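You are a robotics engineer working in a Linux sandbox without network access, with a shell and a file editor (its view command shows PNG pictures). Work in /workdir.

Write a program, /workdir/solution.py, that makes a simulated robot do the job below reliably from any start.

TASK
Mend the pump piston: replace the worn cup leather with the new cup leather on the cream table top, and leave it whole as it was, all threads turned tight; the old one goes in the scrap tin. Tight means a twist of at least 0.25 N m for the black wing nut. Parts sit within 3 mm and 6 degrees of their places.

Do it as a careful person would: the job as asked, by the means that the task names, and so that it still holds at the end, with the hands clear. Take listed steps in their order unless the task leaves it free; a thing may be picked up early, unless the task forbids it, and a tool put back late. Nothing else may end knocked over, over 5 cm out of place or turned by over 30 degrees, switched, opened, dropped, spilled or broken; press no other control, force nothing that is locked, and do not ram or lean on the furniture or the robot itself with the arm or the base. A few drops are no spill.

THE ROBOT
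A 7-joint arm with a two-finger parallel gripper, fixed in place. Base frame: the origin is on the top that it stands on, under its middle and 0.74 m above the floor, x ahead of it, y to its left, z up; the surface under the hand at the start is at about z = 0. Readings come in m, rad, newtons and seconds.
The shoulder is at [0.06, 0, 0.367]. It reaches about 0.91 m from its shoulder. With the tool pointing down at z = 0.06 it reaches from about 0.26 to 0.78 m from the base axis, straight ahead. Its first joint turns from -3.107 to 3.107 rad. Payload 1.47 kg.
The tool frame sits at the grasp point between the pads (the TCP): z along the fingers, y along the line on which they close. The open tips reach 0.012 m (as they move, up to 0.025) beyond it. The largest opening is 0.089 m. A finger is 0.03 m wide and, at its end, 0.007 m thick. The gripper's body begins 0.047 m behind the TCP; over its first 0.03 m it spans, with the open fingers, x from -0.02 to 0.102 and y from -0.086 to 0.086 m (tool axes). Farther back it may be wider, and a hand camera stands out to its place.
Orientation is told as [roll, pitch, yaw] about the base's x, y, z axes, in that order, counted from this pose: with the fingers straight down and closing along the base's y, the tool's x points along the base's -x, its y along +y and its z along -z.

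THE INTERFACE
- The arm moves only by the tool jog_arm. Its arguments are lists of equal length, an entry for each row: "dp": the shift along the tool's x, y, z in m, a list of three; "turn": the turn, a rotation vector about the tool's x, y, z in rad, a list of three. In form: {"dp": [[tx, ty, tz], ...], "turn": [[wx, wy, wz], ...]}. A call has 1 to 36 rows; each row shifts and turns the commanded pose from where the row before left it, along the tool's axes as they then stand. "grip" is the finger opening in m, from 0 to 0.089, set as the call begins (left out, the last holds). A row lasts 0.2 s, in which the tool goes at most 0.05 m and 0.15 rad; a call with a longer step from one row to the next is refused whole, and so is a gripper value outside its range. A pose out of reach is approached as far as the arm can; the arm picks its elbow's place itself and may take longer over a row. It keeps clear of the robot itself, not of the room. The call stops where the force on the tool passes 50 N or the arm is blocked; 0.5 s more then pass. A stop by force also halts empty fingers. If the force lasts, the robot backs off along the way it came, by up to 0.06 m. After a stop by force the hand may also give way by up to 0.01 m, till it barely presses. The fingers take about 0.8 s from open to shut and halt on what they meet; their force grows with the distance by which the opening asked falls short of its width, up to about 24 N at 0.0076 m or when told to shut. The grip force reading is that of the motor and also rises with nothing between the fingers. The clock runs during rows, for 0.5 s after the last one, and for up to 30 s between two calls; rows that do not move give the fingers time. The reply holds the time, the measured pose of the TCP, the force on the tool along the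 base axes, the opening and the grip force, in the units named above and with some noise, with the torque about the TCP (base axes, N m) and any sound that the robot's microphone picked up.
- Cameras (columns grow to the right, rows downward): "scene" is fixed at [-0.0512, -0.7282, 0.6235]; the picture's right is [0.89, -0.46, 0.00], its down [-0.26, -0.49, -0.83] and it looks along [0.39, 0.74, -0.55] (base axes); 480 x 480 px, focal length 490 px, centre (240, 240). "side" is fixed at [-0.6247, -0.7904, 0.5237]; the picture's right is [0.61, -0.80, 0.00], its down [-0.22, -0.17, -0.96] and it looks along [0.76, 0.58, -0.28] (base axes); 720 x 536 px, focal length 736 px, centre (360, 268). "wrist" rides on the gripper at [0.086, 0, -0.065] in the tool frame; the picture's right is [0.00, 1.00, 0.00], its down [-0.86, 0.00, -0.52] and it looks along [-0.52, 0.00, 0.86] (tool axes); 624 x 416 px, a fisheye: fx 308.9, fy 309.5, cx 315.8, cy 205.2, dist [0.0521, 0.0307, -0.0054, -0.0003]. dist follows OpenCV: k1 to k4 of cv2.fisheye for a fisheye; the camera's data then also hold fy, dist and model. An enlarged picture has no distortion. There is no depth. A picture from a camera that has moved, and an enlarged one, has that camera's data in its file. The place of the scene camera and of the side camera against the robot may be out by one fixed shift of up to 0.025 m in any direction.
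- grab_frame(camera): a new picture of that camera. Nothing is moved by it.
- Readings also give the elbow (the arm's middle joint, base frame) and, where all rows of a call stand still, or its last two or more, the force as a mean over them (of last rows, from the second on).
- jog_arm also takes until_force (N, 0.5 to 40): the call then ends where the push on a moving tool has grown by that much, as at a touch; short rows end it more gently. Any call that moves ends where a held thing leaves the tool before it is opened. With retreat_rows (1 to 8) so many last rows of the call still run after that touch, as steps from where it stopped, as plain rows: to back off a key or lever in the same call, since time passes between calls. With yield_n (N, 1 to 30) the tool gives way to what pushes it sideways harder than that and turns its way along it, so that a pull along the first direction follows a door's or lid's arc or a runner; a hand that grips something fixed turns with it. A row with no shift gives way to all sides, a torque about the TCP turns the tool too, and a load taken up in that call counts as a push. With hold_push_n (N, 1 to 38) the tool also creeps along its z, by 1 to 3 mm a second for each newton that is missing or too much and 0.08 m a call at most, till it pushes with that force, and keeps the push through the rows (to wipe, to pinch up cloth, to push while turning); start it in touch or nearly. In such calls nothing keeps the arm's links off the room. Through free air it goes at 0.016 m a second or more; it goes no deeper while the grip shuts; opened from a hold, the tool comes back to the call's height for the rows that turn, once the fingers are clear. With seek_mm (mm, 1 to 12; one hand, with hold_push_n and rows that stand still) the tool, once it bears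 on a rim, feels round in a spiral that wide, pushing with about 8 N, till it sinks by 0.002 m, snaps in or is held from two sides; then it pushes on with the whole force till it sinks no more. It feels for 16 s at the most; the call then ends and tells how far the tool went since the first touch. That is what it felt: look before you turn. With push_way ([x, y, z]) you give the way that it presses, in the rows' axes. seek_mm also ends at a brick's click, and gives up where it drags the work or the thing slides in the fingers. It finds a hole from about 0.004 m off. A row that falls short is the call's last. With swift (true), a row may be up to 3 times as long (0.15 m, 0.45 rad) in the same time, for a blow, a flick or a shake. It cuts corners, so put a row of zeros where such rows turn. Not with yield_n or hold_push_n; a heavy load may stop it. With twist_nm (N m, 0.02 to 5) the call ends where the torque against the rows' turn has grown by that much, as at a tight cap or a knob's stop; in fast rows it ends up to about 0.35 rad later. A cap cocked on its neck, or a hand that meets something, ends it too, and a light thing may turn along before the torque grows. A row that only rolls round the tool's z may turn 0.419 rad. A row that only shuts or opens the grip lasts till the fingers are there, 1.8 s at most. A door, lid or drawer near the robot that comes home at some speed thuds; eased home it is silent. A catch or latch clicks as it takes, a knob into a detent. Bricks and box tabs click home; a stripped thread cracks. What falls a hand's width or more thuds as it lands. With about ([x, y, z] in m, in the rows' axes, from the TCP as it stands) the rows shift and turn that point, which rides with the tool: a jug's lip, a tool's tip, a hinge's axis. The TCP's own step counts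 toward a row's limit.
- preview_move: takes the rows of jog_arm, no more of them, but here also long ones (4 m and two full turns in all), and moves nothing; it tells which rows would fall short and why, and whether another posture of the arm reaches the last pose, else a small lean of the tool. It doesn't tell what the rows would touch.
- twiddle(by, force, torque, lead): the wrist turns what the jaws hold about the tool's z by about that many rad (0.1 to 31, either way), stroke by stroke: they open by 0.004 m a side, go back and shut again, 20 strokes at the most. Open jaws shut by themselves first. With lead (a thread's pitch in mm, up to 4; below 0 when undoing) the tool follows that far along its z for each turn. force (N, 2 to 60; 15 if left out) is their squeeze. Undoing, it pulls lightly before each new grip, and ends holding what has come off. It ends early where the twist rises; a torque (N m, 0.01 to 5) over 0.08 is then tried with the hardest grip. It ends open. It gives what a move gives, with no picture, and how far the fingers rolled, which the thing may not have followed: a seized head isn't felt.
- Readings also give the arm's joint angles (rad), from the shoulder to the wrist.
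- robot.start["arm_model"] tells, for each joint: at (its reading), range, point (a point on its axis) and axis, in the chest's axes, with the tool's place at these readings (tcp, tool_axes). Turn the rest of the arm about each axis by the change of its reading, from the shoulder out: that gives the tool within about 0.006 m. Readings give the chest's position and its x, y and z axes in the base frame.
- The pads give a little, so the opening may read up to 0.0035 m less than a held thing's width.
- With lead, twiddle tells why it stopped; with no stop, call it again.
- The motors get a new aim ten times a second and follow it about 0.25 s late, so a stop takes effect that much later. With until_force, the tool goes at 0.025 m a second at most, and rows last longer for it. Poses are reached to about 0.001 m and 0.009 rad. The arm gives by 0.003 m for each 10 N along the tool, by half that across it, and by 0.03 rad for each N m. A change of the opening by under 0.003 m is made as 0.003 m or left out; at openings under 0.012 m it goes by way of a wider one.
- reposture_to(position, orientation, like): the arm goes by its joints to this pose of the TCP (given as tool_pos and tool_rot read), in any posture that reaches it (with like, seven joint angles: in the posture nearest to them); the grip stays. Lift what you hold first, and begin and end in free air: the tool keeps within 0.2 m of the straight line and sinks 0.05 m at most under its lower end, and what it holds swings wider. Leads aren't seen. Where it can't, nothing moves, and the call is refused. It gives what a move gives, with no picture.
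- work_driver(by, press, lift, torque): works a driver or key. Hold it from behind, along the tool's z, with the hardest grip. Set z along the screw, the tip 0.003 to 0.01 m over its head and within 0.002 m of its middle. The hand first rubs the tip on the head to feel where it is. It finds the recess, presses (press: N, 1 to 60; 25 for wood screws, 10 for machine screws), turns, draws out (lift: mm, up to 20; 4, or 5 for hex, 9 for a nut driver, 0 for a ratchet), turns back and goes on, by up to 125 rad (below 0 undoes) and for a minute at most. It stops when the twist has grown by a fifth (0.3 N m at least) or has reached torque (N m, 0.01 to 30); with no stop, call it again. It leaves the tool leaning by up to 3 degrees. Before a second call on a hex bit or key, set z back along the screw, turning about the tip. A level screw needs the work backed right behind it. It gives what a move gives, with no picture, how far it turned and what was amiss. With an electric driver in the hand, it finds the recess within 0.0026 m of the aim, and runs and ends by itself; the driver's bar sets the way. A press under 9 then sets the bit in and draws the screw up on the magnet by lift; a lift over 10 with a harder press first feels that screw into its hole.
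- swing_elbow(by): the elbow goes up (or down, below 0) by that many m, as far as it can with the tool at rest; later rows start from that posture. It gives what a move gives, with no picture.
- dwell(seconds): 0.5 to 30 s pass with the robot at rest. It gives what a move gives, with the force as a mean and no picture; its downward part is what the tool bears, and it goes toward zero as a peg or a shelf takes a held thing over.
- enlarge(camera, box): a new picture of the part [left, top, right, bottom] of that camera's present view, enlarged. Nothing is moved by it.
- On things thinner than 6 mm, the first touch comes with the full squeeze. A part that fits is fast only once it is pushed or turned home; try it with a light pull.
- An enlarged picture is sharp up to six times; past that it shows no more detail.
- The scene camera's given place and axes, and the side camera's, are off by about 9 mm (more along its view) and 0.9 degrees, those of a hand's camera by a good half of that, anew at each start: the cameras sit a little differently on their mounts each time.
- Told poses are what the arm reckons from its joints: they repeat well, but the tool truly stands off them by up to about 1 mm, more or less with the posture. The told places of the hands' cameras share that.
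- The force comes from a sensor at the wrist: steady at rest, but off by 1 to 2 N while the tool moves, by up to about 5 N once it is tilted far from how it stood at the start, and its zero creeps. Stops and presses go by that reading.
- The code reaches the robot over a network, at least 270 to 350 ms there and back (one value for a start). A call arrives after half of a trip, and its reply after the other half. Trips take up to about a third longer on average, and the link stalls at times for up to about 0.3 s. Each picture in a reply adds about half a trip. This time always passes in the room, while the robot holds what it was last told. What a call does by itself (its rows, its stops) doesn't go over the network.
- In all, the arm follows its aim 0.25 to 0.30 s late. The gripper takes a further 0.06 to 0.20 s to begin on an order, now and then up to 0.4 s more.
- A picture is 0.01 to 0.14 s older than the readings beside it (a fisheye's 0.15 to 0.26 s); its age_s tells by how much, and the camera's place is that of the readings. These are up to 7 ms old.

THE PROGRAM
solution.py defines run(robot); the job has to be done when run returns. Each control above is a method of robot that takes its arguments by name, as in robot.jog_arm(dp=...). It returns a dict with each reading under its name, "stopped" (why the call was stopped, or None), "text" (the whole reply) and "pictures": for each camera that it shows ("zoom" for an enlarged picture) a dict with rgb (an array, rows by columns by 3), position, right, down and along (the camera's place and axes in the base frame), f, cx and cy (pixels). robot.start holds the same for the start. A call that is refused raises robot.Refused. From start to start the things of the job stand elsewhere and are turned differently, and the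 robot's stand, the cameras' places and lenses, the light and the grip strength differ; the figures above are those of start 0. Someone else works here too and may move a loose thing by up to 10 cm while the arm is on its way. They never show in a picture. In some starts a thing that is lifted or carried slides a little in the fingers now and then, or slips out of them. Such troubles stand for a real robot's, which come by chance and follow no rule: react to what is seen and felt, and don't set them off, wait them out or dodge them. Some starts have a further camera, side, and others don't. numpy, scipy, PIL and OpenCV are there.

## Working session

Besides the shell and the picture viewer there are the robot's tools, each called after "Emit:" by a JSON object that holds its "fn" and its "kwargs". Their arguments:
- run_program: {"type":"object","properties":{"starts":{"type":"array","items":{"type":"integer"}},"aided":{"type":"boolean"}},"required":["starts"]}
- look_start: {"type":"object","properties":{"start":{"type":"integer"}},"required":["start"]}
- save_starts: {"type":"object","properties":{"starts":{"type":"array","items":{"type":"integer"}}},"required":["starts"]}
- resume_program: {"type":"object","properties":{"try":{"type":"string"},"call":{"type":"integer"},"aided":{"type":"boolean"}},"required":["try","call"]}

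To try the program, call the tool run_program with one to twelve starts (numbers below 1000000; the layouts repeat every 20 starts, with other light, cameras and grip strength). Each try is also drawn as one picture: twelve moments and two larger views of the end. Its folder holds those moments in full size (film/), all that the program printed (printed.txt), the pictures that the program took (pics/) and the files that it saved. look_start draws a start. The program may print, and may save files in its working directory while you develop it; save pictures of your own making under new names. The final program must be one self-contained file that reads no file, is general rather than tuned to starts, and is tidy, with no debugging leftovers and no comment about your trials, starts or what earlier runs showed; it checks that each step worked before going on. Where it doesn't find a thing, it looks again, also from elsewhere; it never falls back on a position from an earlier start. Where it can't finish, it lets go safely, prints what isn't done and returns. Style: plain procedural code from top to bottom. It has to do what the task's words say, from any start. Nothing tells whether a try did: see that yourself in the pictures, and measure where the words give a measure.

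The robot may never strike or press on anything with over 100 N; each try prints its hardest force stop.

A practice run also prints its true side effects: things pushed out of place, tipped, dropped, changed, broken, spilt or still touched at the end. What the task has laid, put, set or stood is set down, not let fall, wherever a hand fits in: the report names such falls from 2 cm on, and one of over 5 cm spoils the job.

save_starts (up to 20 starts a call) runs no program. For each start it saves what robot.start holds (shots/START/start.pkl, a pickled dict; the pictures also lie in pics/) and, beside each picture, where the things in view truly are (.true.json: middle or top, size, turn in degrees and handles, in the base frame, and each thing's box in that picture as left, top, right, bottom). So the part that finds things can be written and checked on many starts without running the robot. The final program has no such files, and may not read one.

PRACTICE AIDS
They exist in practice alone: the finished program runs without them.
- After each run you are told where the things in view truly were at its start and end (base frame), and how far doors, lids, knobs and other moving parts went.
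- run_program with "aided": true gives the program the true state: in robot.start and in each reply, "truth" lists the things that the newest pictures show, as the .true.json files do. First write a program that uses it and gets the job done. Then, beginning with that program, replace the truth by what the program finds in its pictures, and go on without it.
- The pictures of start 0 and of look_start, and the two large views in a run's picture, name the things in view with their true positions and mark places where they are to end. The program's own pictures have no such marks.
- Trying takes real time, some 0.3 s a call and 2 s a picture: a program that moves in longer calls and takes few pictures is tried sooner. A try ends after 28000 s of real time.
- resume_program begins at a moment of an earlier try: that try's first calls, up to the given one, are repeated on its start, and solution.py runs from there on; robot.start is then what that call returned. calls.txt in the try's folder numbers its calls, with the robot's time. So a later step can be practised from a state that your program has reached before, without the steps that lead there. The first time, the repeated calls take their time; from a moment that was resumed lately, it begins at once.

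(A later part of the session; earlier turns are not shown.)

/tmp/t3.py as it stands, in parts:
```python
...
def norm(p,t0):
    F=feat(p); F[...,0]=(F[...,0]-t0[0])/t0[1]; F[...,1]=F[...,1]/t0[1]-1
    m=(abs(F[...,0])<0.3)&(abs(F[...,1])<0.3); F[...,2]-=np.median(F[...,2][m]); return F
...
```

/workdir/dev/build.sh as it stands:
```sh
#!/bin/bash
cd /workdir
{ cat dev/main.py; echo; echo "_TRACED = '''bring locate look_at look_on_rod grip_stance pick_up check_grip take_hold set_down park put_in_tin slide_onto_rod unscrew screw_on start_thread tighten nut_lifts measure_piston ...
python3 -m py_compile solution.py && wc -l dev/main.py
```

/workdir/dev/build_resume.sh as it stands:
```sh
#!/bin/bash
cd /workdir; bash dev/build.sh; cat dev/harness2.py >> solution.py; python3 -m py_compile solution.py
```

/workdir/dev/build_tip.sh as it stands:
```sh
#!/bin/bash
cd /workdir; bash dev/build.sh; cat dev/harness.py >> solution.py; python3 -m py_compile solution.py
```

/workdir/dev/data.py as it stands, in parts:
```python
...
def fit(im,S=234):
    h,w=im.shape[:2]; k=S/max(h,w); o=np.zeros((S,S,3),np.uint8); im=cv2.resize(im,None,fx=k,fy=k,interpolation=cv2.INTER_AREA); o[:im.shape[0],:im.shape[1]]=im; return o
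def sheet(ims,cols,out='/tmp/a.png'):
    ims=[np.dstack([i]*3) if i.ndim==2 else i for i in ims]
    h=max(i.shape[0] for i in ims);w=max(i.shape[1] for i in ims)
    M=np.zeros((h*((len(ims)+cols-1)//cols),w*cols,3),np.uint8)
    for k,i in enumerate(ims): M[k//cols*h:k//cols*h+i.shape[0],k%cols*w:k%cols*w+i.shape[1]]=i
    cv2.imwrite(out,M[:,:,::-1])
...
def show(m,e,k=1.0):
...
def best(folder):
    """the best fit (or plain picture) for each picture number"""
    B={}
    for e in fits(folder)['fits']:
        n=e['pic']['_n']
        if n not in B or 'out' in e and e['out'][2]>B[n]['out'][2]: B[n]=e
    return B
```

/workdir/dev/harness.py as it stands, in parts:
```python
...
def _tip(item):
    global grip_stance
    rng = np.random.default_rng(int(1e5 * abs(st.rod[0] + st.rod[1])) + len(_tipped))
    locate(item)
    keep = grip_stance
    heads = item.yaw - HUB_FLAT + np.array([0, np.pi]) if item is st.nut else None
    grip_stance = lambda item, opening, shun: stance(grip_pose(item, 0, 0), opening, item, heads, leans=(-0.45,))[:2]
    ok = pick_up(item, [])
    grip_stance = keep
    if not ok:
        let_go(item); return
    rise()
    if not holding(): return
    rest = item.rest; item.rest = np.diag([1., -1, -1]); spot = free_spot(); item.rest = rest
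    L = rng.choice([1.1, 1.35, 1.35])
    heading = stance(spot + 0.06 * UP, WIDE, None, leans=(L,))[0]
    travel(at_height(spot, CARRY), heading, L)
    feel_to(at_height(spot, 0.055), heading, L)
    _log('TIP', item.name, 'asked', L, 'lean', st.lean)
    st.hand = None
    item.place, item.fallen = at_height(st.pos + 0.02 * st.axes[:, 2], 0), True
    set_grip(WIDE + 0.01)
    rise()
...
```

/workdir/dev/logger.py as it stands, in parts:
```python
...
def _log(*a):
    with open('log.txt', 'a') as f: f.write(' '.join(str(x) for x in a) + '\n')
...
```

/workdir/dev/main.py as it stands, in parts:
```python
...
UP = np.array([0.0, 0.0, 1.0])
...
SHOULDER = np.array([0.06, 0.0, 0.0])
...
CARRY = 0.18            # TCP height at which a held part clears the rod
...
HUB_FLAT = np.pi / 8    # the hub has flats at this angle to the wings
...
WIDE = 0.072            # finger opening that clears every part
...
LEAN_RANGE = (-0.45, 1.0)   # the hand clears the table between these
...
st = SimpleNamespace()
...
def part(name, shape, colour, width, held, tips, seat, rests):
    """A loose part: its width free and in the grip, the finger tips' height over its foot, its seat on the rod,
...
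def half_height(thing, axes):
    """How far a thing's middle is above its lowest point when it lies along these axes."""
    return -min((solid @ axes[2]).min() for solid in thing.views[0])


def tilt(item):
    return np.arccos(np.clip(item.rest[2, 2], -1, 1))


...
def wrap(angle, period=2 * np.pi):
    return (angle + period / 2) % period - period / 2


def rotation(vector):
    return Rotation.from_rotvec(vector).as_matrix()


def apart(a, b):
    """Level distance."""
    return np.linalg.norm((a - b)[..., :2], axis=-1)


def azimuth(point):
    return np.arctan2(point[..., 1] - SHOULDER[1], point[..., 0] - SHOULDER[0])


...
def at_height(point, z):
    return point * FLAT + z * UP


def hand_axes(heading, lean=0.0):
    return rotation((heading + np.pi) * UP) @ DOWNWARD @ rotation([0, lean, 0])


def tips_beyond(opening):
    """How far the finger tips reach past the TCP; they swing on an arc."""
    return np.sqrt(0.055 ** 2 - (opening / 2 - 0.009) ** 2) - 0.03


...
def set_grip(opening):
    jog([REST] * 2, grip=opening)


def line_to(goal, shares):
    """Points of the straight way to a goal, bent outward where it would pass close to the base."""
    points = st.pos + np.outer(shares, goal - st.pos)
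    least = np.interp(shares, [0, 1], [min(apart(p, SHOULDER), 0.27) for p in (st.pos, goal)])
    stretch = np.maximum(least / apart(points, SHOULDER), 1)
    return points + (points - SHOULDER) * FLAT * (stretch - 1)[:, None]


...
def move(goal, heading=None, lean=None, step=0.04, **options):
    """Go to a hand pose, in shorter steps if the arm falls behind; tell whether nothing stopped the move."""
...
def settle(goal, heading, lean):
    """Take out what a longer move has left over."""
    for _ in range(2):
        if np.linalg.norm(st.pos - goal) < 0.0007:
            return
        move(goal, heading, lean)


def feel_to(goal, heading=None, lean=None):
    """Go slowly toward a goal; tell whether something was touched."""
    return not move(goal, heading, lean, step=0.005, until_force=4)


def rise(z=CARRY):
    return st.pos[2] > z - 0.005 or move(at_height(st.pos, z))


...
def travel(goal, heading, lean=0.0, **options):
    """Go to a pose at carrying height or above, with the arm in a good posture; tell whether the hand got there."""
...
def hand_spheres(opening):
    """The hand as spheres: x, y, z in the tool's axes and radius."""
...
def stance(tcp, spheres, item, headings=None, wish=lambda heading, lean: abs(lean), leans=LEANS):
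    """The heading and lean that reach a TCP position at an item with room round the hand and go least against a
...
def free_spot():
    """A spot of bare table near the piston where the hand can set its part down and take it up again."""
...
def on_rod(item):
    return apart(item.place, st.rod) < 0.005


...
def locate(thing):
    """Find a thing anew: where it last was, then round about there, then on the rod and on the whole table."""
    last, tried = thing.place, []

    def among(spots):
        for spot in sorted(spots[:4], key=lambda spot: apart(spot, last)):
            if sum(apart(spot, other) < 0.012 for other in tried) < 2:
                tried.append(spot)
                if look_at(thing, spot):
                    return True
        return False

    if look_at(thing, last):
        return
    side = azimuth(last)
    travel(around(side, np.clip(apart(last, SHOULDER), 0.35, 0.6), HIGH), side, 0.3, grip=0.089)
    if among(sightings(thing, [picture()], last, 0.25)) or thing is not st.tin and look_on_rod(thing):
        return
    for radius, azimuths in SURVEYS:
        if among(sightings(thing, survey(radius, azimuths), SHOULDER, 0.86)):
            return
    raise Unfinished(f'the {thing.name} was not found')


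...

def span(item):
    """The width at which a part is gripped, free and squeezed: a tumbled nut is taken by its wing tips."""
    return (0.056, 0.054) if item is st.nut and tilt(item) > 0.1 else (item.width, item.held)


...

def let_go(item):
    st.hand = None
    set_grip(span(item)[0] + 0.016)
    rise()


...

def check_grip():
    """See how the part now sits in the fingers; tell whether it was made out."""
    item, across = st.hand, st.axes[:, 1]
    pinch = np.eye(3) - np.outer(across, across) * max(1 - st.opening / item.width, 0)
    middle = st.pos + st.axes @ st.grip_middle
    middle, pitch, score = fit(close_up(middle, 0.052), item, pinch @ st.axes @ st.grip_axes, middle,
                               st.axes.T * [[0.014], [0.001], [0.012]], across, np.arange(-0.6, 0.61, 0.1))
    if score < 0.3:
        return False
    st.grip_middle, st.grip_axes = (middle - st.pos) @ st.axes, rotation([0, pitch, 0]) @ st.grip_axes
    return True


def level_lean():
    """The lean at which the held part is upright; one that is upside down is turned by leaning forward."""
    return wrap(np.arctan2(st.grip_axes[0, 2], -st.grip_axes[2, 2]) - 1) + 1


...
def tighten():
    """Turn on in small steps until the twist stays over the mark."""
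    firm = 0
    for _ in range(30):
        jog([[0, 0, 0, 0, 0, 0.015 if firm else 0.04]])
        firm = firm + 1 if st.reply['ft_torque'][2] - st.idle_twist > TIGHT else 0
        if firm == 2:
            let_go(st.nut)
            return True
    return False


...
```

Emit:
{"fn": "resume_program", "kwargs": {"try": "012_start77", "call": 278, "aided": true}}

```text
start 77: the program ran to its end; ended at 836 s after 113 calls; force stops 1, the hardest at 50 N; side effects: none; picture: runs/019_start77/film.png
truly, at the start (base frame, m): valve cage middle [0.39, -0.1, 0.028], turned -90.0 degrees; cup leather middle [0.457, -0.101, 0.008], turned -149.0 degrees; brass spacer middle [0.39, -0.1, 0.057], turned -90.0 degrees; cup leather middle [0.39, -0.1, 0.077], turned -90.0 degrees; iron keeper middle [0.39, -0.1, 0.086], turned -90.0 degrees; black wing nut middle [0.39, -0.1, 0.108], turned -90.0 degrees; worn cup leather middle [0.39, -0.1, 0.048], turned -90.0 degrees; scrap tin top [0.269, 0.151, 0.004], turned -82.0 degrees; tallow pot middle [0.39, -0.53, 0.031], turned -90.0 degrees
truly, at the end (base frame, m): valve cage middle [0.39, -0.1, 0.028], turned -90.0 degrees; cup leather middle [0.39, -0.1, 0.048], turned 127.0 degrees; brass spacer middle [0.391, -0.1, 0.057], turned -122.0 degrees; cup leather middle [0.39, -0.1, 0.078], turned -126.0 degrees; iron keeper middle [0.39, -0.101, 0.086], turned -92.0 degrees; black wing nut middle [0.351, -0.173, 0.011], turned 24.0 degrees; worn cup leather middle [0.271, 0.151, 0.012], turned 43.0 degrees; scrap tin top [0.269, 0.151, 0.004], turned -82.0 degrees; pump piston leaflet middle [0.619, 0.067, 0.133], turned -93.0 degrees; scrap tin middle [0.269, 0.151, 0.018], turned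 -82.0 degrees; tallow pot middle [0.39, -0.53, 0.031], turned -90.0 degrees
012_start77 278
Traceback (most recent call last):
  File "solution.py", line 1143, in run
    try: _run(_Robot(robot))
         ~~~~^^^^^^^^^^^^^^^
  File "solution.py", line 1184, in _resume
    bring(item, park if k >= 5 else steps[k][1], parked)
    ~~~~~^^^^^^^^^^^^^^^^^^^^^^^^^^^^^^^^^^^^^^^^^^^^^^^
  File "solution.py", line 1114, in g
    try: out = f(*a, **k)
               ~^^^^^^^^^
  File "solution.py", line 1041, in bring
    raise Unfinished(f'the {item.name} could not be put in its place')
<run_path>.Unfinished: the wing nut could not be put in its place

t 835.4
```

```bash
cd /workdir; for r in 018_start109 019_start77; do python3 dev/brief.py $r 0 150 | sed -E 's/ F \[[^]]*\]//' | cut -c1-170 | head -60; done
```

```text
<sightings ...
<sightings ...
FIT #4 [0.6965, 0.2564, 0.0175] tilt 0.00 ang 0.795 score 0.90 (scrap tin, [0.697, 0.257, 0.018], -134.0, 0)
>bring ['brass spacer', 'park', 'parked']
FIT #6 [0.358, -0.0367, 0.0235] tilt 1.57 ang 3.047 score 0.59 (brass spacer, [0.358, -0.036, 0.023], 175.0, 90)
<grip_stance [1.4757, -0.3]
<take_hold True foot [-0.006, -0.0007, 0.0155] lean 1.271
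<pick_up True
>set_down [[0.4727, -0.2823, 0.0]]
#18 13 {uf4} [0.465 -0.2782 0.0318] [-0.009 1.0 2.532] w 0.0448 q [-0.6 1.1 0.0 2.4 -0.0 -1.3 -0.0] STOP row 12: touch
<set_down True
FIT #25 [0.4721, -0.2829, 0.013] tilt 0.00 ang 0.000 score 0.89 (brass spacer, [0.473, -0.283, 0.013], 130.0, 0)
<grip_stance [-0.6017, 0.0]
<take_hold True foot [-0.0, -0.0006, 0.024] lean 0.000
<pick_up True
>set_down [[0.3696, -0.0155, 0.0]]
#33 13 {uf4} [0.3704 -0.0166 0.0366] [0.003 0.002 3.093] w 0.0448 q [-0.1 0.4 0.0 2.8 -0.3 0.0 0.2] STOP row 11: touch
<set_down True
FIT #37 [0.3707, -0.0163, 0.013] tilt 0.00 ang 0.000 score 0.88 (brass spacer, [0.371, -0.016, 0.013], 162.0, 0)
<sightings ...
<sightings [[0.468, -0.104, 0.0], [0.556, 0.636, 0.0]]
#3 14  [0.3865 -0.0944 0.3172] [-0.003 0.288 2.878] w 0.0719 q [-0.9 -0.8 0.5 2.7 0.5 0.9 -0.4]  out of reach approached as far as the arm can: row 1 (row 1: the arm woul
#4 16  [0.3861 -0.0931 0.3162] [-0.003 0.288 2.88] w 0.0719 q [-0.9 -0.8 0.5 2.7 0.5 0.9 -0.4]  out of reach approached as far as the arm can: row 1 (row 1: the arm would
#5 30  [0.3856 -0.0919 0.3162] [-0.003 0.288 2.88] w 0.0719 q [-0.8 -0.8 0.5 2.7 0.5 0.9 -0.4]  out of reach approached as far as the arm can: row 1 (row 1: the arm would
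FIT #9 [0.2693, 0.1517, 0.0175] tilt 0.00 ang 1.711 score 0.89 (scrap tin, [0.269, 0.151, 0.018], -82.0, 0)
>bring ['wing nut', 'park', 'parked']
FIT #11 [0.39, -0.1031, 0.1218] tilt 0.00 ang 0.727 score 0.13 (iron keeper, [0.39, -0.101, 0.086], -92.0, 0)
<look_on_rod False
<look_at False
<sightings [[0.36, -0.1706, 0.0], [0.412, -0.0586, 0.0], [0.536, -0.0226, 0.0]]
FIT #15 [0.4144, -0.0653, 0.0095] tilt 0.00 ang 2.822 score 0.19 (valve cage, [0.39, -0.1, 0.028], -90.0, 0)
<look_at False
FIT #17 [0.3512, -0.1738, 0.0115] tilt 1.57 ang 0.426 score 0.69 (black wing nut, [0.351, -0.173, 0.011], 24.0, 90)
<grip_stance [-1.1448, -0.45]
#20 9 {uf4} [0.3515 -0.175 0.0329] [0.002 -0.45 1.997] w 0.0719 q [-0.4 0.5 -0.2 2.3 0.5 0.8 0.1] STOP row 9: touch
<pick_up False
FIT #24 [0.3509, -0.1735, 0.0115] tilt 1.57 ang 0.413 score 0.63 (black wing nut, [0.351, -0.173, 0.011], 24.0, 90)
<grip_stance [-1.1582, -0.45]
#27 8 {uf4} [0.3517 -0.1742 0.0328] [-0.009 -0.445 1.988] w 0.0719 q [-0.4 0.5 -0.2 2.3 0.5 0.7 0.1] STOP row 8: touch
<pick_up False
FIT #31 [0.3514, -0.1739, 0.0115] tilt 1.57 ang 0.429 score 0.60 (black wing nut, [0.351, -0.173, 0.011], 24.0, 90)
<grip_stance [-1.1414, -0.45]
#34 9 {uf4} [0.3519 -0.174 0.0332] [-0.005 -0.45 2.004] w 0.0719 q [-0.4 0.5 -0.2 2.3 0.5 0.8 0.1] STOP row 9: touch
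<pick_up False
FIT #38 [0.3512, -0.1738, 0.0115] tilt 1.57 ang 0.422 score 0.63 (black wing nut, [0.351, -0.173, 0.011], 24.0, 90)
<grip_stance [-1.1491, -0.45]
#41 8 {uf4} [0.351 -0.175 0.0327] [-0.002 -0.452 1.992] w 0.0719 q [-0.4 0.5 -0.2 2.3 0.5 0.8 0.1] STOP row 8: touch
<pick_up False
FIT #45 [0.351, -0.1736, 0.0115] tilt 1.57 ang 0.412 score 0.64 (black wing nut, [0.351, -0.173, 0.011], 24.0, 90)
<grip_stance [-1.1588, -0.45]
#48 9 {uf4} [0.3505 -0.174 0.0331] [0.0 -0.45 1.983] w 0.0719 q [-0.4 0.5 -0.2 2.3 0.5 0.8 0.1] STOP row 9: touch
<pick_up False
FIT #52 [0.3508, -0.1734, 0.0115] tilt 1.57 ang 0.418 score 0.63 (black wing nut, [0.351, -0.173, 0.011], 24.0, 90)
<grip_stance [-1.1532, -0.45]
#55 9 {uf4} [0.3516 -0.1741 0.0328] [0.0 -0.445 1.986] w 0.0719 q [-0.4 0.5 -0.3 2.3 0.5 0.8 0.1] STOP row 9: touch
<pick_up False
FIT #59 [0.3513, -0.1732, 0.0115] tilt 1.57 ang 0.422 score 0.63 (black wing nut, [0.351, -0.173, 0.011], 24.0, 90)
<grip_stance [-1.1485, -0.45]
#62 9 {uf4} [0.3516 -0.1738 0.0333] [-0.005 -0.45 1.998] w 0.0719 q [-0.4 0.6 -0.3 2.3 0.5 0.8 0.1] STOP row 9: touch
<pick_up False
FIT #66 [0.3511, -0.1734, 0.0115] tilt 1.57 ang 0.420 score 0.62 (black wing nut, [0.351, -0.173, 0.011], 24.0, 90)
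<grip_stance [-1.151, -0.45]
#69 8 {uf4} [0.3517 -0.1752 0.0325] [0.0 -0.448 1.986] w 0.0719 q [-0.3 0.6 -0.3 2.3 0.5 0.8 0.1] STOP row 8: touch
<pick_up False
FIT #73 [0.3508, -0.1736, 0.0115] tilt 1.57 ang 0.409 score 0.63 (black wing nut, [0.351, -0.173, 0.011], 24.0, 90)
<grip_stance [-1.1616, -0.45]
#76 8 {uf4} [0.3516 -0.1747 0.0328] [-0.004 -0.449 1.984] w 0.0719 q [-0.3 0.6 -0.3 2.3 0.6 0.8 0.1] STOP row 8: touch
<pick_up False
FIT #80 [0.3509, -0.1735, 0.0115] tilt 1.57 ang 0.414 score 0.63 (black wing nut, [0.351, -0.173, 0.011], 24.0, 90)
<grip_stance [-1.157, -0.45]
#83 9 {uf4} [0.3512 -0.1746 0.0325] [-0.008 -0.448 1.988] w 0.0719 q [-0.3 0.6 -0.3 2.3 0.6 0.8 0.1] STOP row 9: touch
<pick_up False
FIT #87 [0.3511, -0.1737, 0.0115] tilt 1.57 ang 0.414 score 0.64 (black wing nut, [0.351, -0.173, 0.011], 24.0, 90)
<grip_stance [-1.1565, -0.45]
#90 8 {uf4} [0.3515 -0.1752 0.0324] [-0.002 -0.447 1.988] w 0.0719 q [-0.3 0.6 -0.3 2.3 0.6 0.8 0.1] STOP row 8: touch
<pick_up False
FIT #94 [0.3511, -0.1736, 0.0115] tilt 1.57 ang 0.420 score 0.64 (black wing nut, [0.351, -0.173, 0.011], 24.0, 90)
<grip_stance [-1.151, -0.45]
#97 8 {uf4} [0.3517 -0.174 0.0328] [-0.009 -0.45 1.992] w 0.0719 q [-0.3 0.6 -0.3 2.3 0.6 0.8 0.0] STOP row 8: touch
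```

```bash
cd /workdir && grep -n "#3 " runs/019_start77/log.txt | cut -c150-420; python3 dev/brief.py 019_start77 98 120 all | cut -c1-220 | tail -22; cat > /tmp/t18.py <<'E'
import sys; sys.path.insert(0,'/workdir/dev')
from data import *; import main as m
B=best('runs/019_start77'); sheet([fit(show(m,B[n]),480) for n in (13,17)],2)
E
python3 /tmp/t18.py
```

```text
ut of reach, approached as far as the arm can: row 1 (row 1: the arm would meet the robot's body; short by 0.014 m and 0.052 rad)
#98 2 {grip: 0.072} [0.3516 -0.1742 0.0327] [-0.007 -0.45 1.99] F [0.56 -0.4 1.04] w 0.0719 q [-0.3 0.6 -0.3 2.3 0.6 0.8 0.0]
#99 5  [0.3511 -0.1743 0.1802] [0.0 -0.454 1.985] F [0.5 -0.6 1.0] w 0.0719 q [-0.3 0.1 -0.4 2.3 0.3 1.1 0.3]
#100 12  [0.3518 -0.1737 0.1806] [-0.007 0.001 0.655] F [0.4 -0.5 0.7] w 0.0719 q [-0.4 -0.2 -0.2 2.7 -0.1 0.6 2.0]
FIT #101 [0.351, -0.1732, 0.0115] tilt 1.57 ang 0.411 score 0.63 (black wing nut, [0.351, -0.173, 0.011], 24.0, 90)
<grip_stance [-1.1601, -0.45]
#102 12 {grip: 0.072} [0.3519 -0.1739 0.1798] [0.002 -0.456 1.985] F [0.4 -0.5 0.9] w 0.0719 q [-0.3 0.1 -0.4 2.3 0.3 1.1 0.3]
#103 4  [0.351 -0.1731 0.0623] [0.0 -0.45 1.979] F [0.3 -0.4 0.7] w 0.0719 q [-0.3 0.5 -0.3 2.3 0.5 0.8 0.1]
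#104 8 {uf4} [0.3516 -0.1741 0.0327] [-0.002 -0.449 1.979] F [0.6 -1.4 1.4] w 0.0719 q [-0.3 0.6 -0.3 2.3 0.6 0.8 0.1] STOP row 8: touch
<pick_up False
#105 2 {grip: 0.072} [0.3516 -0.1741 0.0327] [-0.002 -0.449 1.979] F [0.69 -1.59 1.27] w 0.0719 q [-0.3 0.6 -0.3 2.3 0.6 0.8 0.1]
#106 5  [0.3513 -0.1736 0.1802] [-0.002 -0.449 1.979] F [0.3 -0.5 0.5] w 0.0719 q [-0.3 0.1 -0.4 2.3 0.3 1.1 0.3]
#107 12  [0.3514 -0.1736 0.1805] [-0.002 0.0 0.66] F [0.4 -0.5 0.8] w 0.0719 q [-0.4 -0.2 -0.2 2.7 -0.1 0.6 2.0]
FIT #108 [0.3508, -0.1735, 0.0115] tilt 1.57 ang 0.416 score 0.63 (black wing nut, [0.351, -0.173, 0.011], 24.0, 90)
<grip_stance [-1.1548, -0.45]
#109 12 {grip: 0.072} [0.3517 -0.1751 0.18] [0.002 -0.457 1.984] F [0.4 -0.5 0.8] w 0.0719 q [-0.3 0.1 -0.4 2.3 0.3 1.1 0.3]
#110 4  [0.3498 -0.1742 0.0628] [0.004 -0.449 1.985] F [0.6 -0.5 0.7] w 0.0719 q [-0.3 0.5 -0.3 2.3 0.5 0.8 0.1]
#111 9 {uf4} [0.353 -0.1749 0.0324] [0.0 -0.447 1.983] F [0.3 -1.8 1.8] w 0.0719 q [-0.3 0.6 -0.3 2.3 0.6 0.8 0.1] STOP row 9: touch
<pick_up False
#112 2 {grip: 0.072} [0.353 -0.1745 0.0326] [0.002 -0.449 1.984] F [0.43 -1.33 1.54] w 0.0719 q [-0.3 0.6 -0.3 2.3 0.6 0.8 0.1]
#113 5  [0.3522 -0.1745 0.1803] [0.002 -0.447 1.984] F [0.4 -0.5 0.8] w 0.0719 q [-0.2 0.1 -0.4 2.3 0.3 1.1 0.3]
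```

View /tmp/a.png

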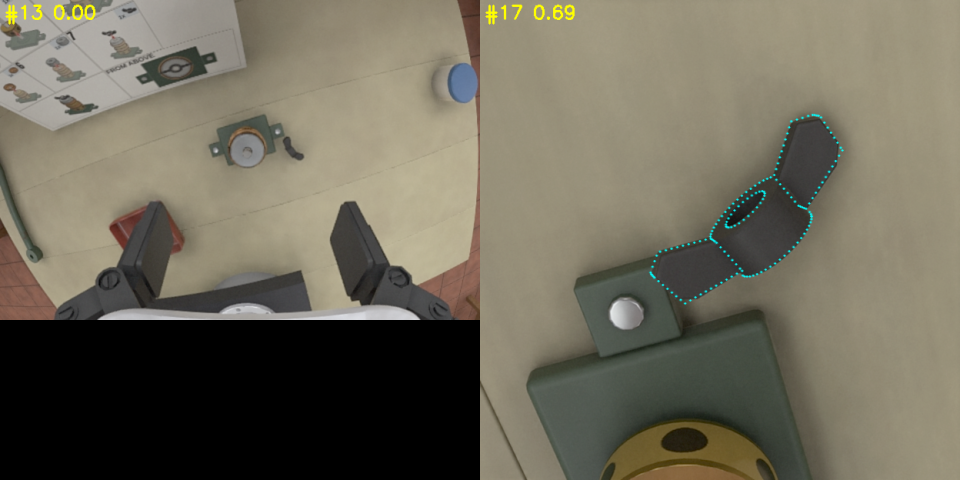

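```bash
cd /workdir && python3 - <<'E'
s=open('dev/main.py').read()
def rep(a,b,n=1):
    global s
    assert s.count(a)==n,(a,s.count(a))
    s=s.replace(a,b)
a=s.index('def span(item):'); b=s.index('def check_grip():')
s=s[:a]+'''def span(item, heading):
    """A part's width between fingers with this heading."""
    if tilt(item) < 0.1:
        return item.width
    return np.ptp(np.vstack(item.views[0]) @ item.rest.T @ hand_axes(heading - item.yaw)[:, 1])


def take_hold(item):
    """Note how a part sits in the fingers that have shut on it; tell whether they did."""
    if not -0.009 < st.opening - span(item, st.heading) < 0.003:
        return False
    axes = rotation(item.yaw * UP) @ item.rest
    st.hand, st.grip_width, item.fallen = item, st.opening, tilt(item) > 0.1
    st.grip_middle = (item.place + half_height(item, axes) * UP - st.pos) @ st.axes
    st.grip_axes = st.axes.T @ axes
    return True


def let_go():
    st.hand = None
    set_grip(min(st.opening + 0.021, WIDE))
    rise()


def tips_depth(opening, lean):
    """How far the fingers' lowest corner is under the TCP."""
    return tips_beyond(opening) * np.cos(lean) + 0.015 * abs(np.sin(lean))


def grip_pose(item, heading, lean):
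    """The TCP position at which the pads' ends take a part."""
    axes = hand_axes(heading, lean)
    if tilt(item) < 0.1:
        pads = item.place + (item.tips + 0.004 + 0.008 * abs(np.sin(lean))) * UP
        return pads - (tips_beyond(item.held) - 0.004) * axes[:, 2]
    # A tumbled part is taken near the pads' corner that is lowest when the part is lowest.
    lift, width = half_height(item, item.rest), span(item, heading) - 0.002
    tcp = item.place + lift * UP - axes @ [0.006 if lift < 0.016 else -0.006, 0, tips_beyond(width) - 0.008]
    return at_height(tcp, max(tcp[2], item.place[2] + 0.0015 + tips_depth(width, lean)))


def grip_stance(item, shun):
    """How to take a part from the table, shunning headings that failed. A tumbled part is taken so that leaning
    the hand will right it; where there is no room for that, crosswise, to be carried into the open first."""
    def shunned(heading):
        return sum(0.6 * (abs(wrap(heading - other, np.pi)) < 0.4) for other in shun)

    def righting(heading, lean):
        forward = (tilt(item) > 3.1) | (np.sin(item.yaw - heading) > 0)
        turn = np.where(forward, LEAN_RANGE[1] - lean, lean - LEAN_RANGE[0])
        return shunned(heading) + abs(lean) + 4 * np.maximum(min(tilt(item) - 0.3, np.ptp(LEAN_RANGE)) - turn, 0)

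    def crosswise(heading, lean):
        return shunned(heading) + 2 * abs(lean) + 0.8

    def best(heading, wish):
        headings = None if heading is None else [heading, heading + np.pi]
        return stance(grip_pose(item, heading or 0, 0), hand_spheres(span(item, heading or 0) + 0.016), item,
                      headings, wish)

    if item is not st.nut and not 0.1 < tilt(item) < 3.1:
        return best(None, righting)
    if tilt(item) < 0.1:
        return best(item.yaw - HUB_FLAT, righting)
    return min(best(item.yaw + np.pi / 2, righting), best(item.yaw, crosswise), key=lambda choice: choice[2])


def pick_up(item, shun):
    heading, lean, _ = (azimuth(st.rod) - np.pi / 2, 0.0, 0) if on_rod(item) else grip_stance(item, shun)
    shun.append(heading)
    goal = grip_pose(item, heading, lean)
    if not travel(at_height(goal, CARRY), heading, lean, grip=span(item, heading) + 0.016):
        return False
    move(at_height(goal, min(goal[2] + 0.035, CARRY)), heading, lean)
    feel_to(goal, heading, lean)
    miss = np.linalg.norm(st.pos - goal)
    if miss > (0.012 if item.fallen else 0.003):
        return False
    if miss < 0.003:
        settle(goal, heading, lean)
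    set_grip(0.0)
    return take_hold(item)


'''+s[b:]
rep('let_go(item)','let_go()',3)
rep('let_go(st.nut)','let_go()')
rep('''    return wrap(np.arctan2(st.grip_axes[0, 2], -st.grip_axes[2, 2]) - 1) + 1
''','''    x, y, z = st.grip_axes[:, 2]
    return 0.0 if abs(y) > 0.7 else wrap(np.arctan2(x, -z) - 1) + 1
''')
rep("min(apart(p, SHOULDER), 0.27)","min(apart(p, SHOULDER), 0.32)")
rep("np.clip(apart(last, SHOULDER), 0.35, 0.6)","np.clip(apart(last, SHOULDER), 0.39, 0.6)")
open('dev/main.py','w').write(s)
h=open('dev/harness.py').read()
h=h.replace("grip_stance = lambda item, opening, shun: stance(grip_pose(item, 0, 0), opening, item, heads, leans=(-0.45,))[:2]","grip_stance = lambda item, shun: stance(grip_pose(item, 0, 0), hand_spheres(WIDE), item, heads, leans=(-0.45,))")
h=h.replace("let_go(item)","let_go()")
a=h.index("    rest = item.rest;"); b=h.index("    _log('TIP'")
h=h[:a]+'''    keep = st.grip_axes; st.grip_axes = np.eye(3); spot = free_spot(); st.grip_axes = keep
    L = rng.choice([1.3, 1.57])
    heading = azimuth(spot)
    travel(at_height(spot, CARRY), heading, L)
    move(at_height(spot, 0.14), heading, L)
'''+h[b:]
open('dev/harness.py','w').write(h)
E
bash dev/build_resume.sh
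```

```text
1091 dev/main.py
```

Emit:
{"fn": "resume_program", "kwargs": {"try": "012_start77", "call": 278, "aided": true}}

```text
start 77: the program ran to its end; ended at 731 s after 62 calls; force stops 0; side effects: none; picture: runs/020_start77/film.png
truly, at the start (base frame, m): valve cage middle [0.39, -0.1, 0.028], turned -90.0 degrees; cup leather middle [0.457, -0.101, 0.008], turned -149.0 degrees; brass spacer middle [0.39, -0.1, 0.057], turned -90.0 degrees; cup leather middle [0.39, -0.1, 0.077], turned -90.0 degrees; iron keeper middle [0.39, -0.1, 0.086], turned -90.0 degrees; black wing nut middle [0.39, -0.1, 0.108], turned -90.0 degrees; worn cup leather middle [0.39, -0.1, 0.048], turned -90.0 degrees; scrap tin top [0.269, 0.151, 0.004], turned -82.0 degrees; tallow pot middle [0.39, -0.53, 0.031], turned -90.0 degrees
truly, at the end (base frame, m): valve cage middle [0.39, -0.1, 0.028], turned -90.0 degrees; cup leather middle [0.39, -0.1, 0.048], turned 127.0 degrees; brass spacer middle [0.391, -0.1, 0.057], turned -122.0 degrees; cup leather middle [0.39, -0.1, 0.078], turned -126.0 degrees; iron keeper middle [0.39, -0.101, 0.086], turned -92.0 degrees; black wing nut middle [0.472, -0.225, 0.01], turned -6.0 degrees; worn cup leather middle [0.271, 0.151, 0.012], turned 43.0 degrees; scrap tin top [0.269, 0.151, 0.004], turned -82.0 degrees; pump piston leaflet middle [0.619, 0.067, 0.133], turned -93.0 degrees; pump barrel middle [0.69, -0.5, 0.13], turned -90.0 degrees; tallow pot middle [0.39, -0.53, 0.031], turned -90.0 degrees
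012_start77 278
t 730.4
```

```bash
cd /workdir; python3 dev/brief.py 020_start77 10 150 | sed -E 's/ F \[[^]]*\]//' | cut -c1-170 | head -50
```

```text
FIT #11 [0.395, -0.0829, 0.0844] tilt 0.00 ang 2.277 score 0.21 (iron keeper, [0.39, -0.101, 0.086], -92.0, 0)
<look_on_rod False
<look_at False
<sightings [[0.36, -0.1706, 0.0], [0.392, -0.0506, 0.0]]
FIT #15 [0.3915, -0.0436, 0.0095] tilt 0.00 ang 3.082 score 0.23 (valve cage, [0.39, -0.1, 0.028], -90.0, 0)
<look_at False
FIT #17 [0.351, -0.1739, 0.0115] tilt 1.57 ang 0.427 score 0.70 (black wing nut, [0.351, -0.173, 0.011], 24.0, 90)
<grip_stance [-2.7143, 0.0, 6.9779]
#20 9 {uf4} [0.3577 -0.1717 0.0354] [0.003 -0.003 0.426] w 0.0343 q [-0.5 0.4 0.0 2.7 -0.0 0.1 2.2] STOP row 9: touch
<take_hold True foot [0.007, 0.0007, 0.024] lean 0.000
<pick_up True
>set_down [[0.4042, -0.2899, 0.0]]
#25 13 {uf4} [0.3997 -0.2846 0.0355] [0.0 0.0 2.445] w 0.0167 q [-0.7 0.5 -0.0 2.3 0.1 0.3 -0.0] STOP row 12: touch
<set_down True
FIT #29 [0.4075, -0.286, 0.0115] tilt 1.57 ang 2.640 score 0.64 (black wing nut, [0.407, -0.286, 0.011], 150.0, 90)
<grip_stance [1.0687, -0.3, 2.6878]
<take_hold True foot [0.0062, -0.0002, 0.0144] lean 1.276
<pick_up True
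>set_down [[0.4727, -0.2823, 0.0]]
#41 13 {uf4} [0.4602 -0.274 0.025] [0.004 0.999 2.543] w 0.0552 q [-0.6 1.1 -0.0 2.4 0.0 -1.4 0.0] STOP row 11: touch
<set_down True
FIT #48 [0.469, -0.2781, 0.0095] tilt 0.00 ang 1.260 score 0.83 (black wing nut, [0.469, -0.278, 0.01], 72.0, 0)
<grip_stance [0.8678, 0.0, 0.4554]
<take_hold True foot [0.0, 0.0006, 0.018] lean -0.002
<pick_up True
>set_down [[0.4725, -0.2253, 0.0]]
#57 13 {uf4} [0.4727 -0.2248 0.0274] [0.002 -0.004 2.641] w 0.0211 q [-0.5 0.6 0.0 2.2 -0.0 0.3 0.0] STOP row 12: touch
<set_down True
FIT #61 [0.4726, -0.2248, 0.0095] tilt 0.00 ang 3.027 score 0.80 (black wing nut, [0.472, -0.225, 0.01], -6.0, 0)
```

```bash
cd /workdir && cp dev/main.py dev/main_v4.py && bash dev/build_tip.sh
```

```text
1091 dev/main.py
```

Emit:
{"fn": "run_program", "kwargs": {"starts": [133,134,136,137,139,140,141,142], "aided": true}}

```text
start 133: the program ran to its end; ended at 1256 s after 584 calls; force stops 0; side effects: none; picture: runs/021_start133/film.png
truly, at the start (base frame, m): valve cage middle [0.4, -0.39, 0.028], turned -180.0 degrees; cup leather middle [0.148, -0.436, 0.008], turned 37.0 degrees; brass spacer middle [0.4, -0.39, 0.057], turned -180.0 degrees; cup leather middle [0.4, -0.39, 0.077], turned -180.0 degrees; iron keeper middle [0.4, -0.39, 0.086], turned -180.0 degrees; black wing nut middle [0.4, -0.39, 0.108], turned -180.0 degrees; worn cup leather middle [0.4, -0.39, 0.048], turned -180.0 degrees; scrap tin top [0.685, -0.261, 0.004], turned -158.0 degrees
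truly, at the end (base frame, m): valve cage middle [0.4, -0.39, 0.028], turned -180.0 degrees; cup leather middle [0.4, -0.391, 0.047], turned -44.0 degrees; brass spacer middle [0.4, -0.39, 0.057], turned -61.0 degrees; cup leather middle [0.401, -0.39, 0.077], turned -41.0 degrees; iron keeper middle [0.4, -0.39, 0.086], turned 131.0 degrees; black wing nut middle [0.4, -0.39, 0.108], turned 10.0 degrees; worn cup leather middle [0.688, -0.26, 0.012], turned -81.0 degrees; scrap tin top [0.689, -0.259, 0.004], turned -159.0 degrees; pump piston leaflet middle [0.614, -0.652, 0.133], turned -168.0 degrees; scrap tin middle [0.689, -0.259, 0.018], turned -159.0 degrees
The piston is mended.
t 1256.1

start 134: the program ran to its end; ended at 677 s after 320 calls; force stops 0; side effects: none; picture: runs/021_start134/film.png
truly, at the start (base frame, m): valve cage middle [0.629, -0.078, 0.028], turned -45.0 degrees; cup leather middle [0.812, -0.117, 0.008], turned -83.0 degrees; brass spacer middle [0.629, -0.078, 0.057], turned -45.0 degrees; cup leather middle [0.629, -0.078, 0.077], turned -45.0 degrees; iron keeper middle [0.629, -0.078, 0.086], turned -45.0 degrees; black wing nut middle [0.629, -0.078, 0.108], turned -45.0 degrees; worn cup leather middle [0.629, -0.078, 0.048], turned -45.0 degrees; scrap tin top [0.325, 0.162, 0.004], turned -16.0 degrees; pump piston leaflet middle [0.647, 0.21, 0.133], turned -32.0 degrees; scrap tin middle [0.325, 0.162, 0.018], turned -16.0 degrees
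truly, at the end (base frame, m): valve cage middle [0.629, -0.078, 0.028], turned -45.0 degrees; cup leather middle [1.009, -0.095, 0.008], turned 39.0 degrees; brass spacer middle [0.466, -0.308, 0.013], turned 14.0 degrees; cup leather middle [0.446, -0.141, 0.008], turned 34.0 degrees; iron keeper middle [0.489, -0.021, 0.012], turned 92.0 degrees; black wing nut middle [0.566, -0.214, 0.01], turned -45.0 degrees; worn cup leather middle [0.326, 0.163, 0.012], turned 103.0 degrees; scrap tin top [0.325, 0.162, 0.004], turned -16.0 degrees
Stopped: row 19 steps farther than a row can; nothing moved. Not done: new leather fitted; brass spacer fitted; upper leather fitted; iron keeper fitted; wing nut screwed on tight
t 677.1

start 136: the program ran to its end; ended at 1403 s after 568 calls; force stops 0; side effects: none; picture: runs/021_start136/film.png
truly, at the start (base frame, m): valve cage middle [0.3, -0.39, 0.028], turned -180.0 degrees; cup leather middle [0.151, -0.382, 0.008], turned -145.0 degrees; brass spacer middle [0.3, -0.39, 0.057], turned -180.0 degrees; cup leather middle [0.3, -0.39, 0.077], turned -180.0 degrees; iron keeper middle [0.3, -0.39, 0.086], turned -180.0 degrees; black wing nut middle [0.3, -0.39, 0.108], turned -180.0 degrees; worn cup leather middle [0.3, -0.39, 0.048], turned -180.0 degrees; scrap tin top [0.633, -0.351, 0.004], turned -151.0 degrees; pump piston leaflet middle [0.366, -0.595, 0.133], turned 171.0 degrees; pump barrel middle [-0.1, -0.69, 0.13], turned 180.0 degrees; tallow pot middle [-0.13, -0.39, 0.031], turned 180.0 degrees
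truly, at the end (base frame, m): valve cage middle [0.301, -0.39, 0.028], turned 177.0 degrees; cup leather middle [0.3, -0.389, 0.048], turned -24.0 degrees; brass spacer middle [0.299, -0.39, 0.057], turned -160.0 degrees; cup leather middle [0.24, -0.746, 0.008], turned 23.0 degrees; iron keeper middle [0.241, -0.253, 0.012], turned -69.0 degrees; black wing nut middle [0.448, -0.362, 0.01], turned 114.0 degrees; worn cup leather middle [0.635, -0.35, 0.012], turned -73.0 degrees; scrap tin top [0.634, -0.352, 0.004], turned -151.0 degrees
Stopped: the upper leather could not be put in its place. Not done: upper leather fitted; iron keeper fitted; wing nut screwed on tight
t 1402.5

start 137: the program ran to its end; ended at 1174 s after 521 calls; force stops 0; side effects: none; picture: runs/021_start137/film.png
truly, at the start (base frame, m): valve cage middle [0.39, -0.1, 0.028], turned -90.0 degrees; cup leather middle [0.457, -0.101, 0.008], turned -149.0 degrees; brass spacer middle [0.39, -0.1, 0.057], turned -90.0 degrees; cup leather middle [0.39, -0.1, 0.077], turned -90.0 degrees; iron keeper middle [0.39, -0.1, 0.086], turned -90.0 degrees; black wing nut middle [0.39, -0.1, 0.108], turned -90.0 degrees; worn cup leather middle [0.39, -0.1, 0.048], turned -90.0 degrees; scrap tin top [0.269, 0.151, 0.004], turned -82.0 degrees
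truly, at the end (base frame, m): valve cage middle [0.39, -0.1, 0.028], turned -90.0 degrees; cup leather middle [0.39, -0.1, 0.047], turned -74.0 degrees; brass spacer middle [0.39, -0.101, 0.057], turned -92.0 degrees; cup leather middle [0.39, -0.1, 0.077], turned 124.0 degrees; iron keeper middle [0.391, -0.1, 0.086], turned -168.0 degrees; black wing nut middle [0.39, -0.1, 0.108], turned -151.0 degrees; worn cup leather middle [0.271, 0.152, 0.012], turned 48.0 degrees; scrap tin top [0.269, 0.151, 0.004], turned -82.0 degrees; pump piston leaflet middle [0.619, 0.067, 0.133], turned -93.0 degrees; scrap tin middle [0.269, 0.151, 0.018], turned -82.0 degrees
The piston is mended.
t 1174.2

start 139: the program ran to its end; ended at 1159 s after 508 calls; force stops 1, the hardest at 50 N; side effects: gal piston nut was dropped, not set down; gal keeper was dropped, not set down; gal spacer was dropped, not set down; picture: runs/021_start139/film.png
truly, at the start (base frame, m): valve cage middle [0.29, -0.25, 0.028], turned -90.0 degrees; cup leather middle [0.24, -0.432, 0.008], turned 115.0 degrees; brass spacer middle [0.29, -0.25, 0.057], turned -90.0 degrees; cup leather middle [0.29, -0.25, 0.077], turned -90.0 degrees; iron keeper middle [0.29, -0.25, 0.086], turned -90.0 degrees; black wing nut middle [0.29, -0.25, 0.108], turned -90.0 degrees; worn cup leather middle [0.29, -0.25, 0.048], turned -90.0 degrees; scrap tin top [0.217, 0.085, 0.004], turned -63.0 degrees; pump piston leaflet middle [0.522, -0.244, 0.133], turned -98.0 degrees; scrap tin middle [0.217, 0.085, 0.018], turned -63.0 degrees
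truly, at the end (base frame, m): valve cage middle [0.29, -0.251, 0.028], turned -91.0 degrees; cup leather middle [0.29, -0.25, 0.047], turned 31.0 degrees; brass spacer middle [0.29, -0.249, 0.057], turned 15.0 degrees; cup leather middle [0.29, -0.25, 0.077], turned -81.0 degrees; iron keeper middle [0.29, -0.249, 0.086], turned 5.0 degrees; black wing nut middle [0.29, -0.25, 0.108], turned -179.0 degrees; worn cup leather middle [0.219, 0.085, 0.012], turned 51.0 degrees; scrap tin top [0.217, 0.085, 0.004], turned -63.0 degrees; pump piston leaflet middle [0.522, -0.244, 0.133], turned -98.0 degrees
The piston is mended.
t 1159.0

start 140: the program ran to its end; ended at 1222 s after 560 calls; force stops 0; side effects: none; picture: runs/021_start140/film.png
truly, at the start (base frame, m): valve cage middle [0.34, -0.25, 0.028], turned -90.0 degrees; cup leather middle [0.221, -0.172, 0.008], turned 17.0 degrees; brass spacer middle [0.34, -0.25, 0.057], turned -90.0 degrees; cup leather middle [0.34, -0.25, 0.077], turned -90.0 degrees; iron keeper middle [0.34, -0.25, 0.086], turned -90.0 degrees; black wing nut middle [0.34, -0.25, 0.108], turned -90.0 degrees; worn cup leather middle [0.34, -0.25, 0.048], turned -90.0 degrees; scrap tin top [0.242, 0.02, 0.004], turned -86.0 degrees; pump piston leaflet middle [0.555, -0.253, 0.133], turned -97.0 degrees; scrap tin middle [0.242, 0.02, 0.018], turned -86.0 degrees
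truly, at the end (base frame, m): valve cage middle [0.34, -0.25, 0.028], turned -90.0 degrees; cup leather middle [0.34, -0.25, 0.047], turned -165.0 degrees; brass spacer middle [0.341, -0.25, 0.057], turned 37.0 degrees; cup leather middle [0.34, -0.251, 0.077], turned -48.0 degrees; iron keeper middle [0.34, -0.25, 0.086], turned -179.0 degrees; black wing nut middle [0.34, -0.25, 0.108], turned 23.0 degrees; worn cup leather middle [0.244, 0.019, 0.012], turned 46.0 degrees; scrap tin top [0.242, 0.02, 0.004], turned -86.0 degrees; pump piston leaflet middle [0.555, -0.253, 0.133], turned -97.0 degrees; scrap tin middle [0.242, 0.02, 0.018], turned -86.0 degrees
The piston is mended.
t 1221.4

start 141: the program ran to its end; ended at 789 s after 360 calls; force stops 0; side effects: gal leather new on the floor; picture: runs/021_start141/film.png
truly, at the start (base frame, m): valve cage middle [0.29, -0.2, 0.028], turned -90.0 degrees; cup leather middle [0.156, -0.181, 0.008], turned -114.0 degrees; brass spacer middle [0.29, -0.2, 0.057], turned -90.0 degrees; cup leather middle [0.29, -0.2, 0.077], turned -90.0 degrees; iron keeper middle [0.29, -0.2, 0.086], turned -90.0 degrees; black wing nut middle [0.29, -0.2, 0.108], turned -90.0 degrees; worn cup leather middle [0.29, -0.2, 0.048], turned -90.0 degrees; scrap tin top [0.312, 0.019, 0.004], turned -96.0 degrees; scrap tin middle [0.312, 0.019, 0.018], turned -96.0 degrees; pump piston leaflet middle [0.542, -0.155, 0.133], turned -87.0 degrees; pump handle middle [0.4, 0.435, 0.012], turned -90.0 degrees
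truly, at the end (base frame, m): valve cage middle [0.29, -0.2, 0.028], turned -90.0 degrees; cup leather middle [-1.425, 2.936, -0.712], turned 121.0 degrees; brass spacer middle [0.3, -0.471, 0.013], turned -9.0 degrees; cup leather middle [0.112, -0.306, 0.008], turned -40.0 degrees; iron keeper middle [0.368, -0.353, 0.012], turned -4.0 degrees; black wing nut middle [0.237, -0.348, 0.01], turned -86.0 degrees; worn cup leather middle [0.31, 0.02, 0.012], turned 60.0 degrees; scrap tin top [0.312, 0.019, 0.004], turned -96.0 degrees
Stopped: the new leather could not be put in its place. Not done: new leather fitted; brass spacer fitted; upper leather fitted; iron keeper fitted; wing nut screwed on tight
t 788.4

start 142: the program ran to its end; ended at 1287 s after 566 calls; force stops 0; side effects: none; picture: runs/021_start142/film.png
truly, at the start (base frame, m): valve cage middle [0.134, -0.276, 0.028], turned -135.0 degrees; cup leather middle [0.229, -0.119, 0.008], turned 87.0 degrees; brass spacer middle [0.134, -0.276, 0.057], turned -135.0 degrees; cup leather middle [0.134, -0.276, 0.077], turned -135.0 degrees; iron keeper middle [0.134, -0.276, 0.086], turned -135.0 degrees; black wing nut middle [0.134, -0.276, 0.108], turned -135.0 degrees; worn cup leather middle [0.134, -0.276, 0.048], turned -135.0 degrees; scrap tin top [0.328, 0.055, 0.004], turned -131.0 degrees; pump piston leaflet middle [0.309, -0.44, 0.133], turned -134.0 degrees
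truly, at the end (base frame, m): valve cage middle [0.134, -0.276, 0.028], turned -135.0 degrees; cup leather middle [0.134, -0.275, 0.047], turned 151.0 degrees; brass spacer middle [0.135, -0.276, 0.057], turned -128.0 degrees; cup leather middle [0.135, -0.276, 0.077], turned -162.0 degrees; iron keeper middle [0.135, -0.276, 0.086], turned 31.0 degrees; black wing nut middle [0.134, -0.276, 0.108], turned 171.0 degrees; worn cup leather middle [0.331, 0.055, 0.012], turned 19.0 degrees; scrap tin top [0.328, 0.055, 0.004], turned -131.0 degrees; pump piston leaflet middle [0.309, -0.44, 0.133], turned -134.0 degrees
The piston is mended.
t 1286.9
```

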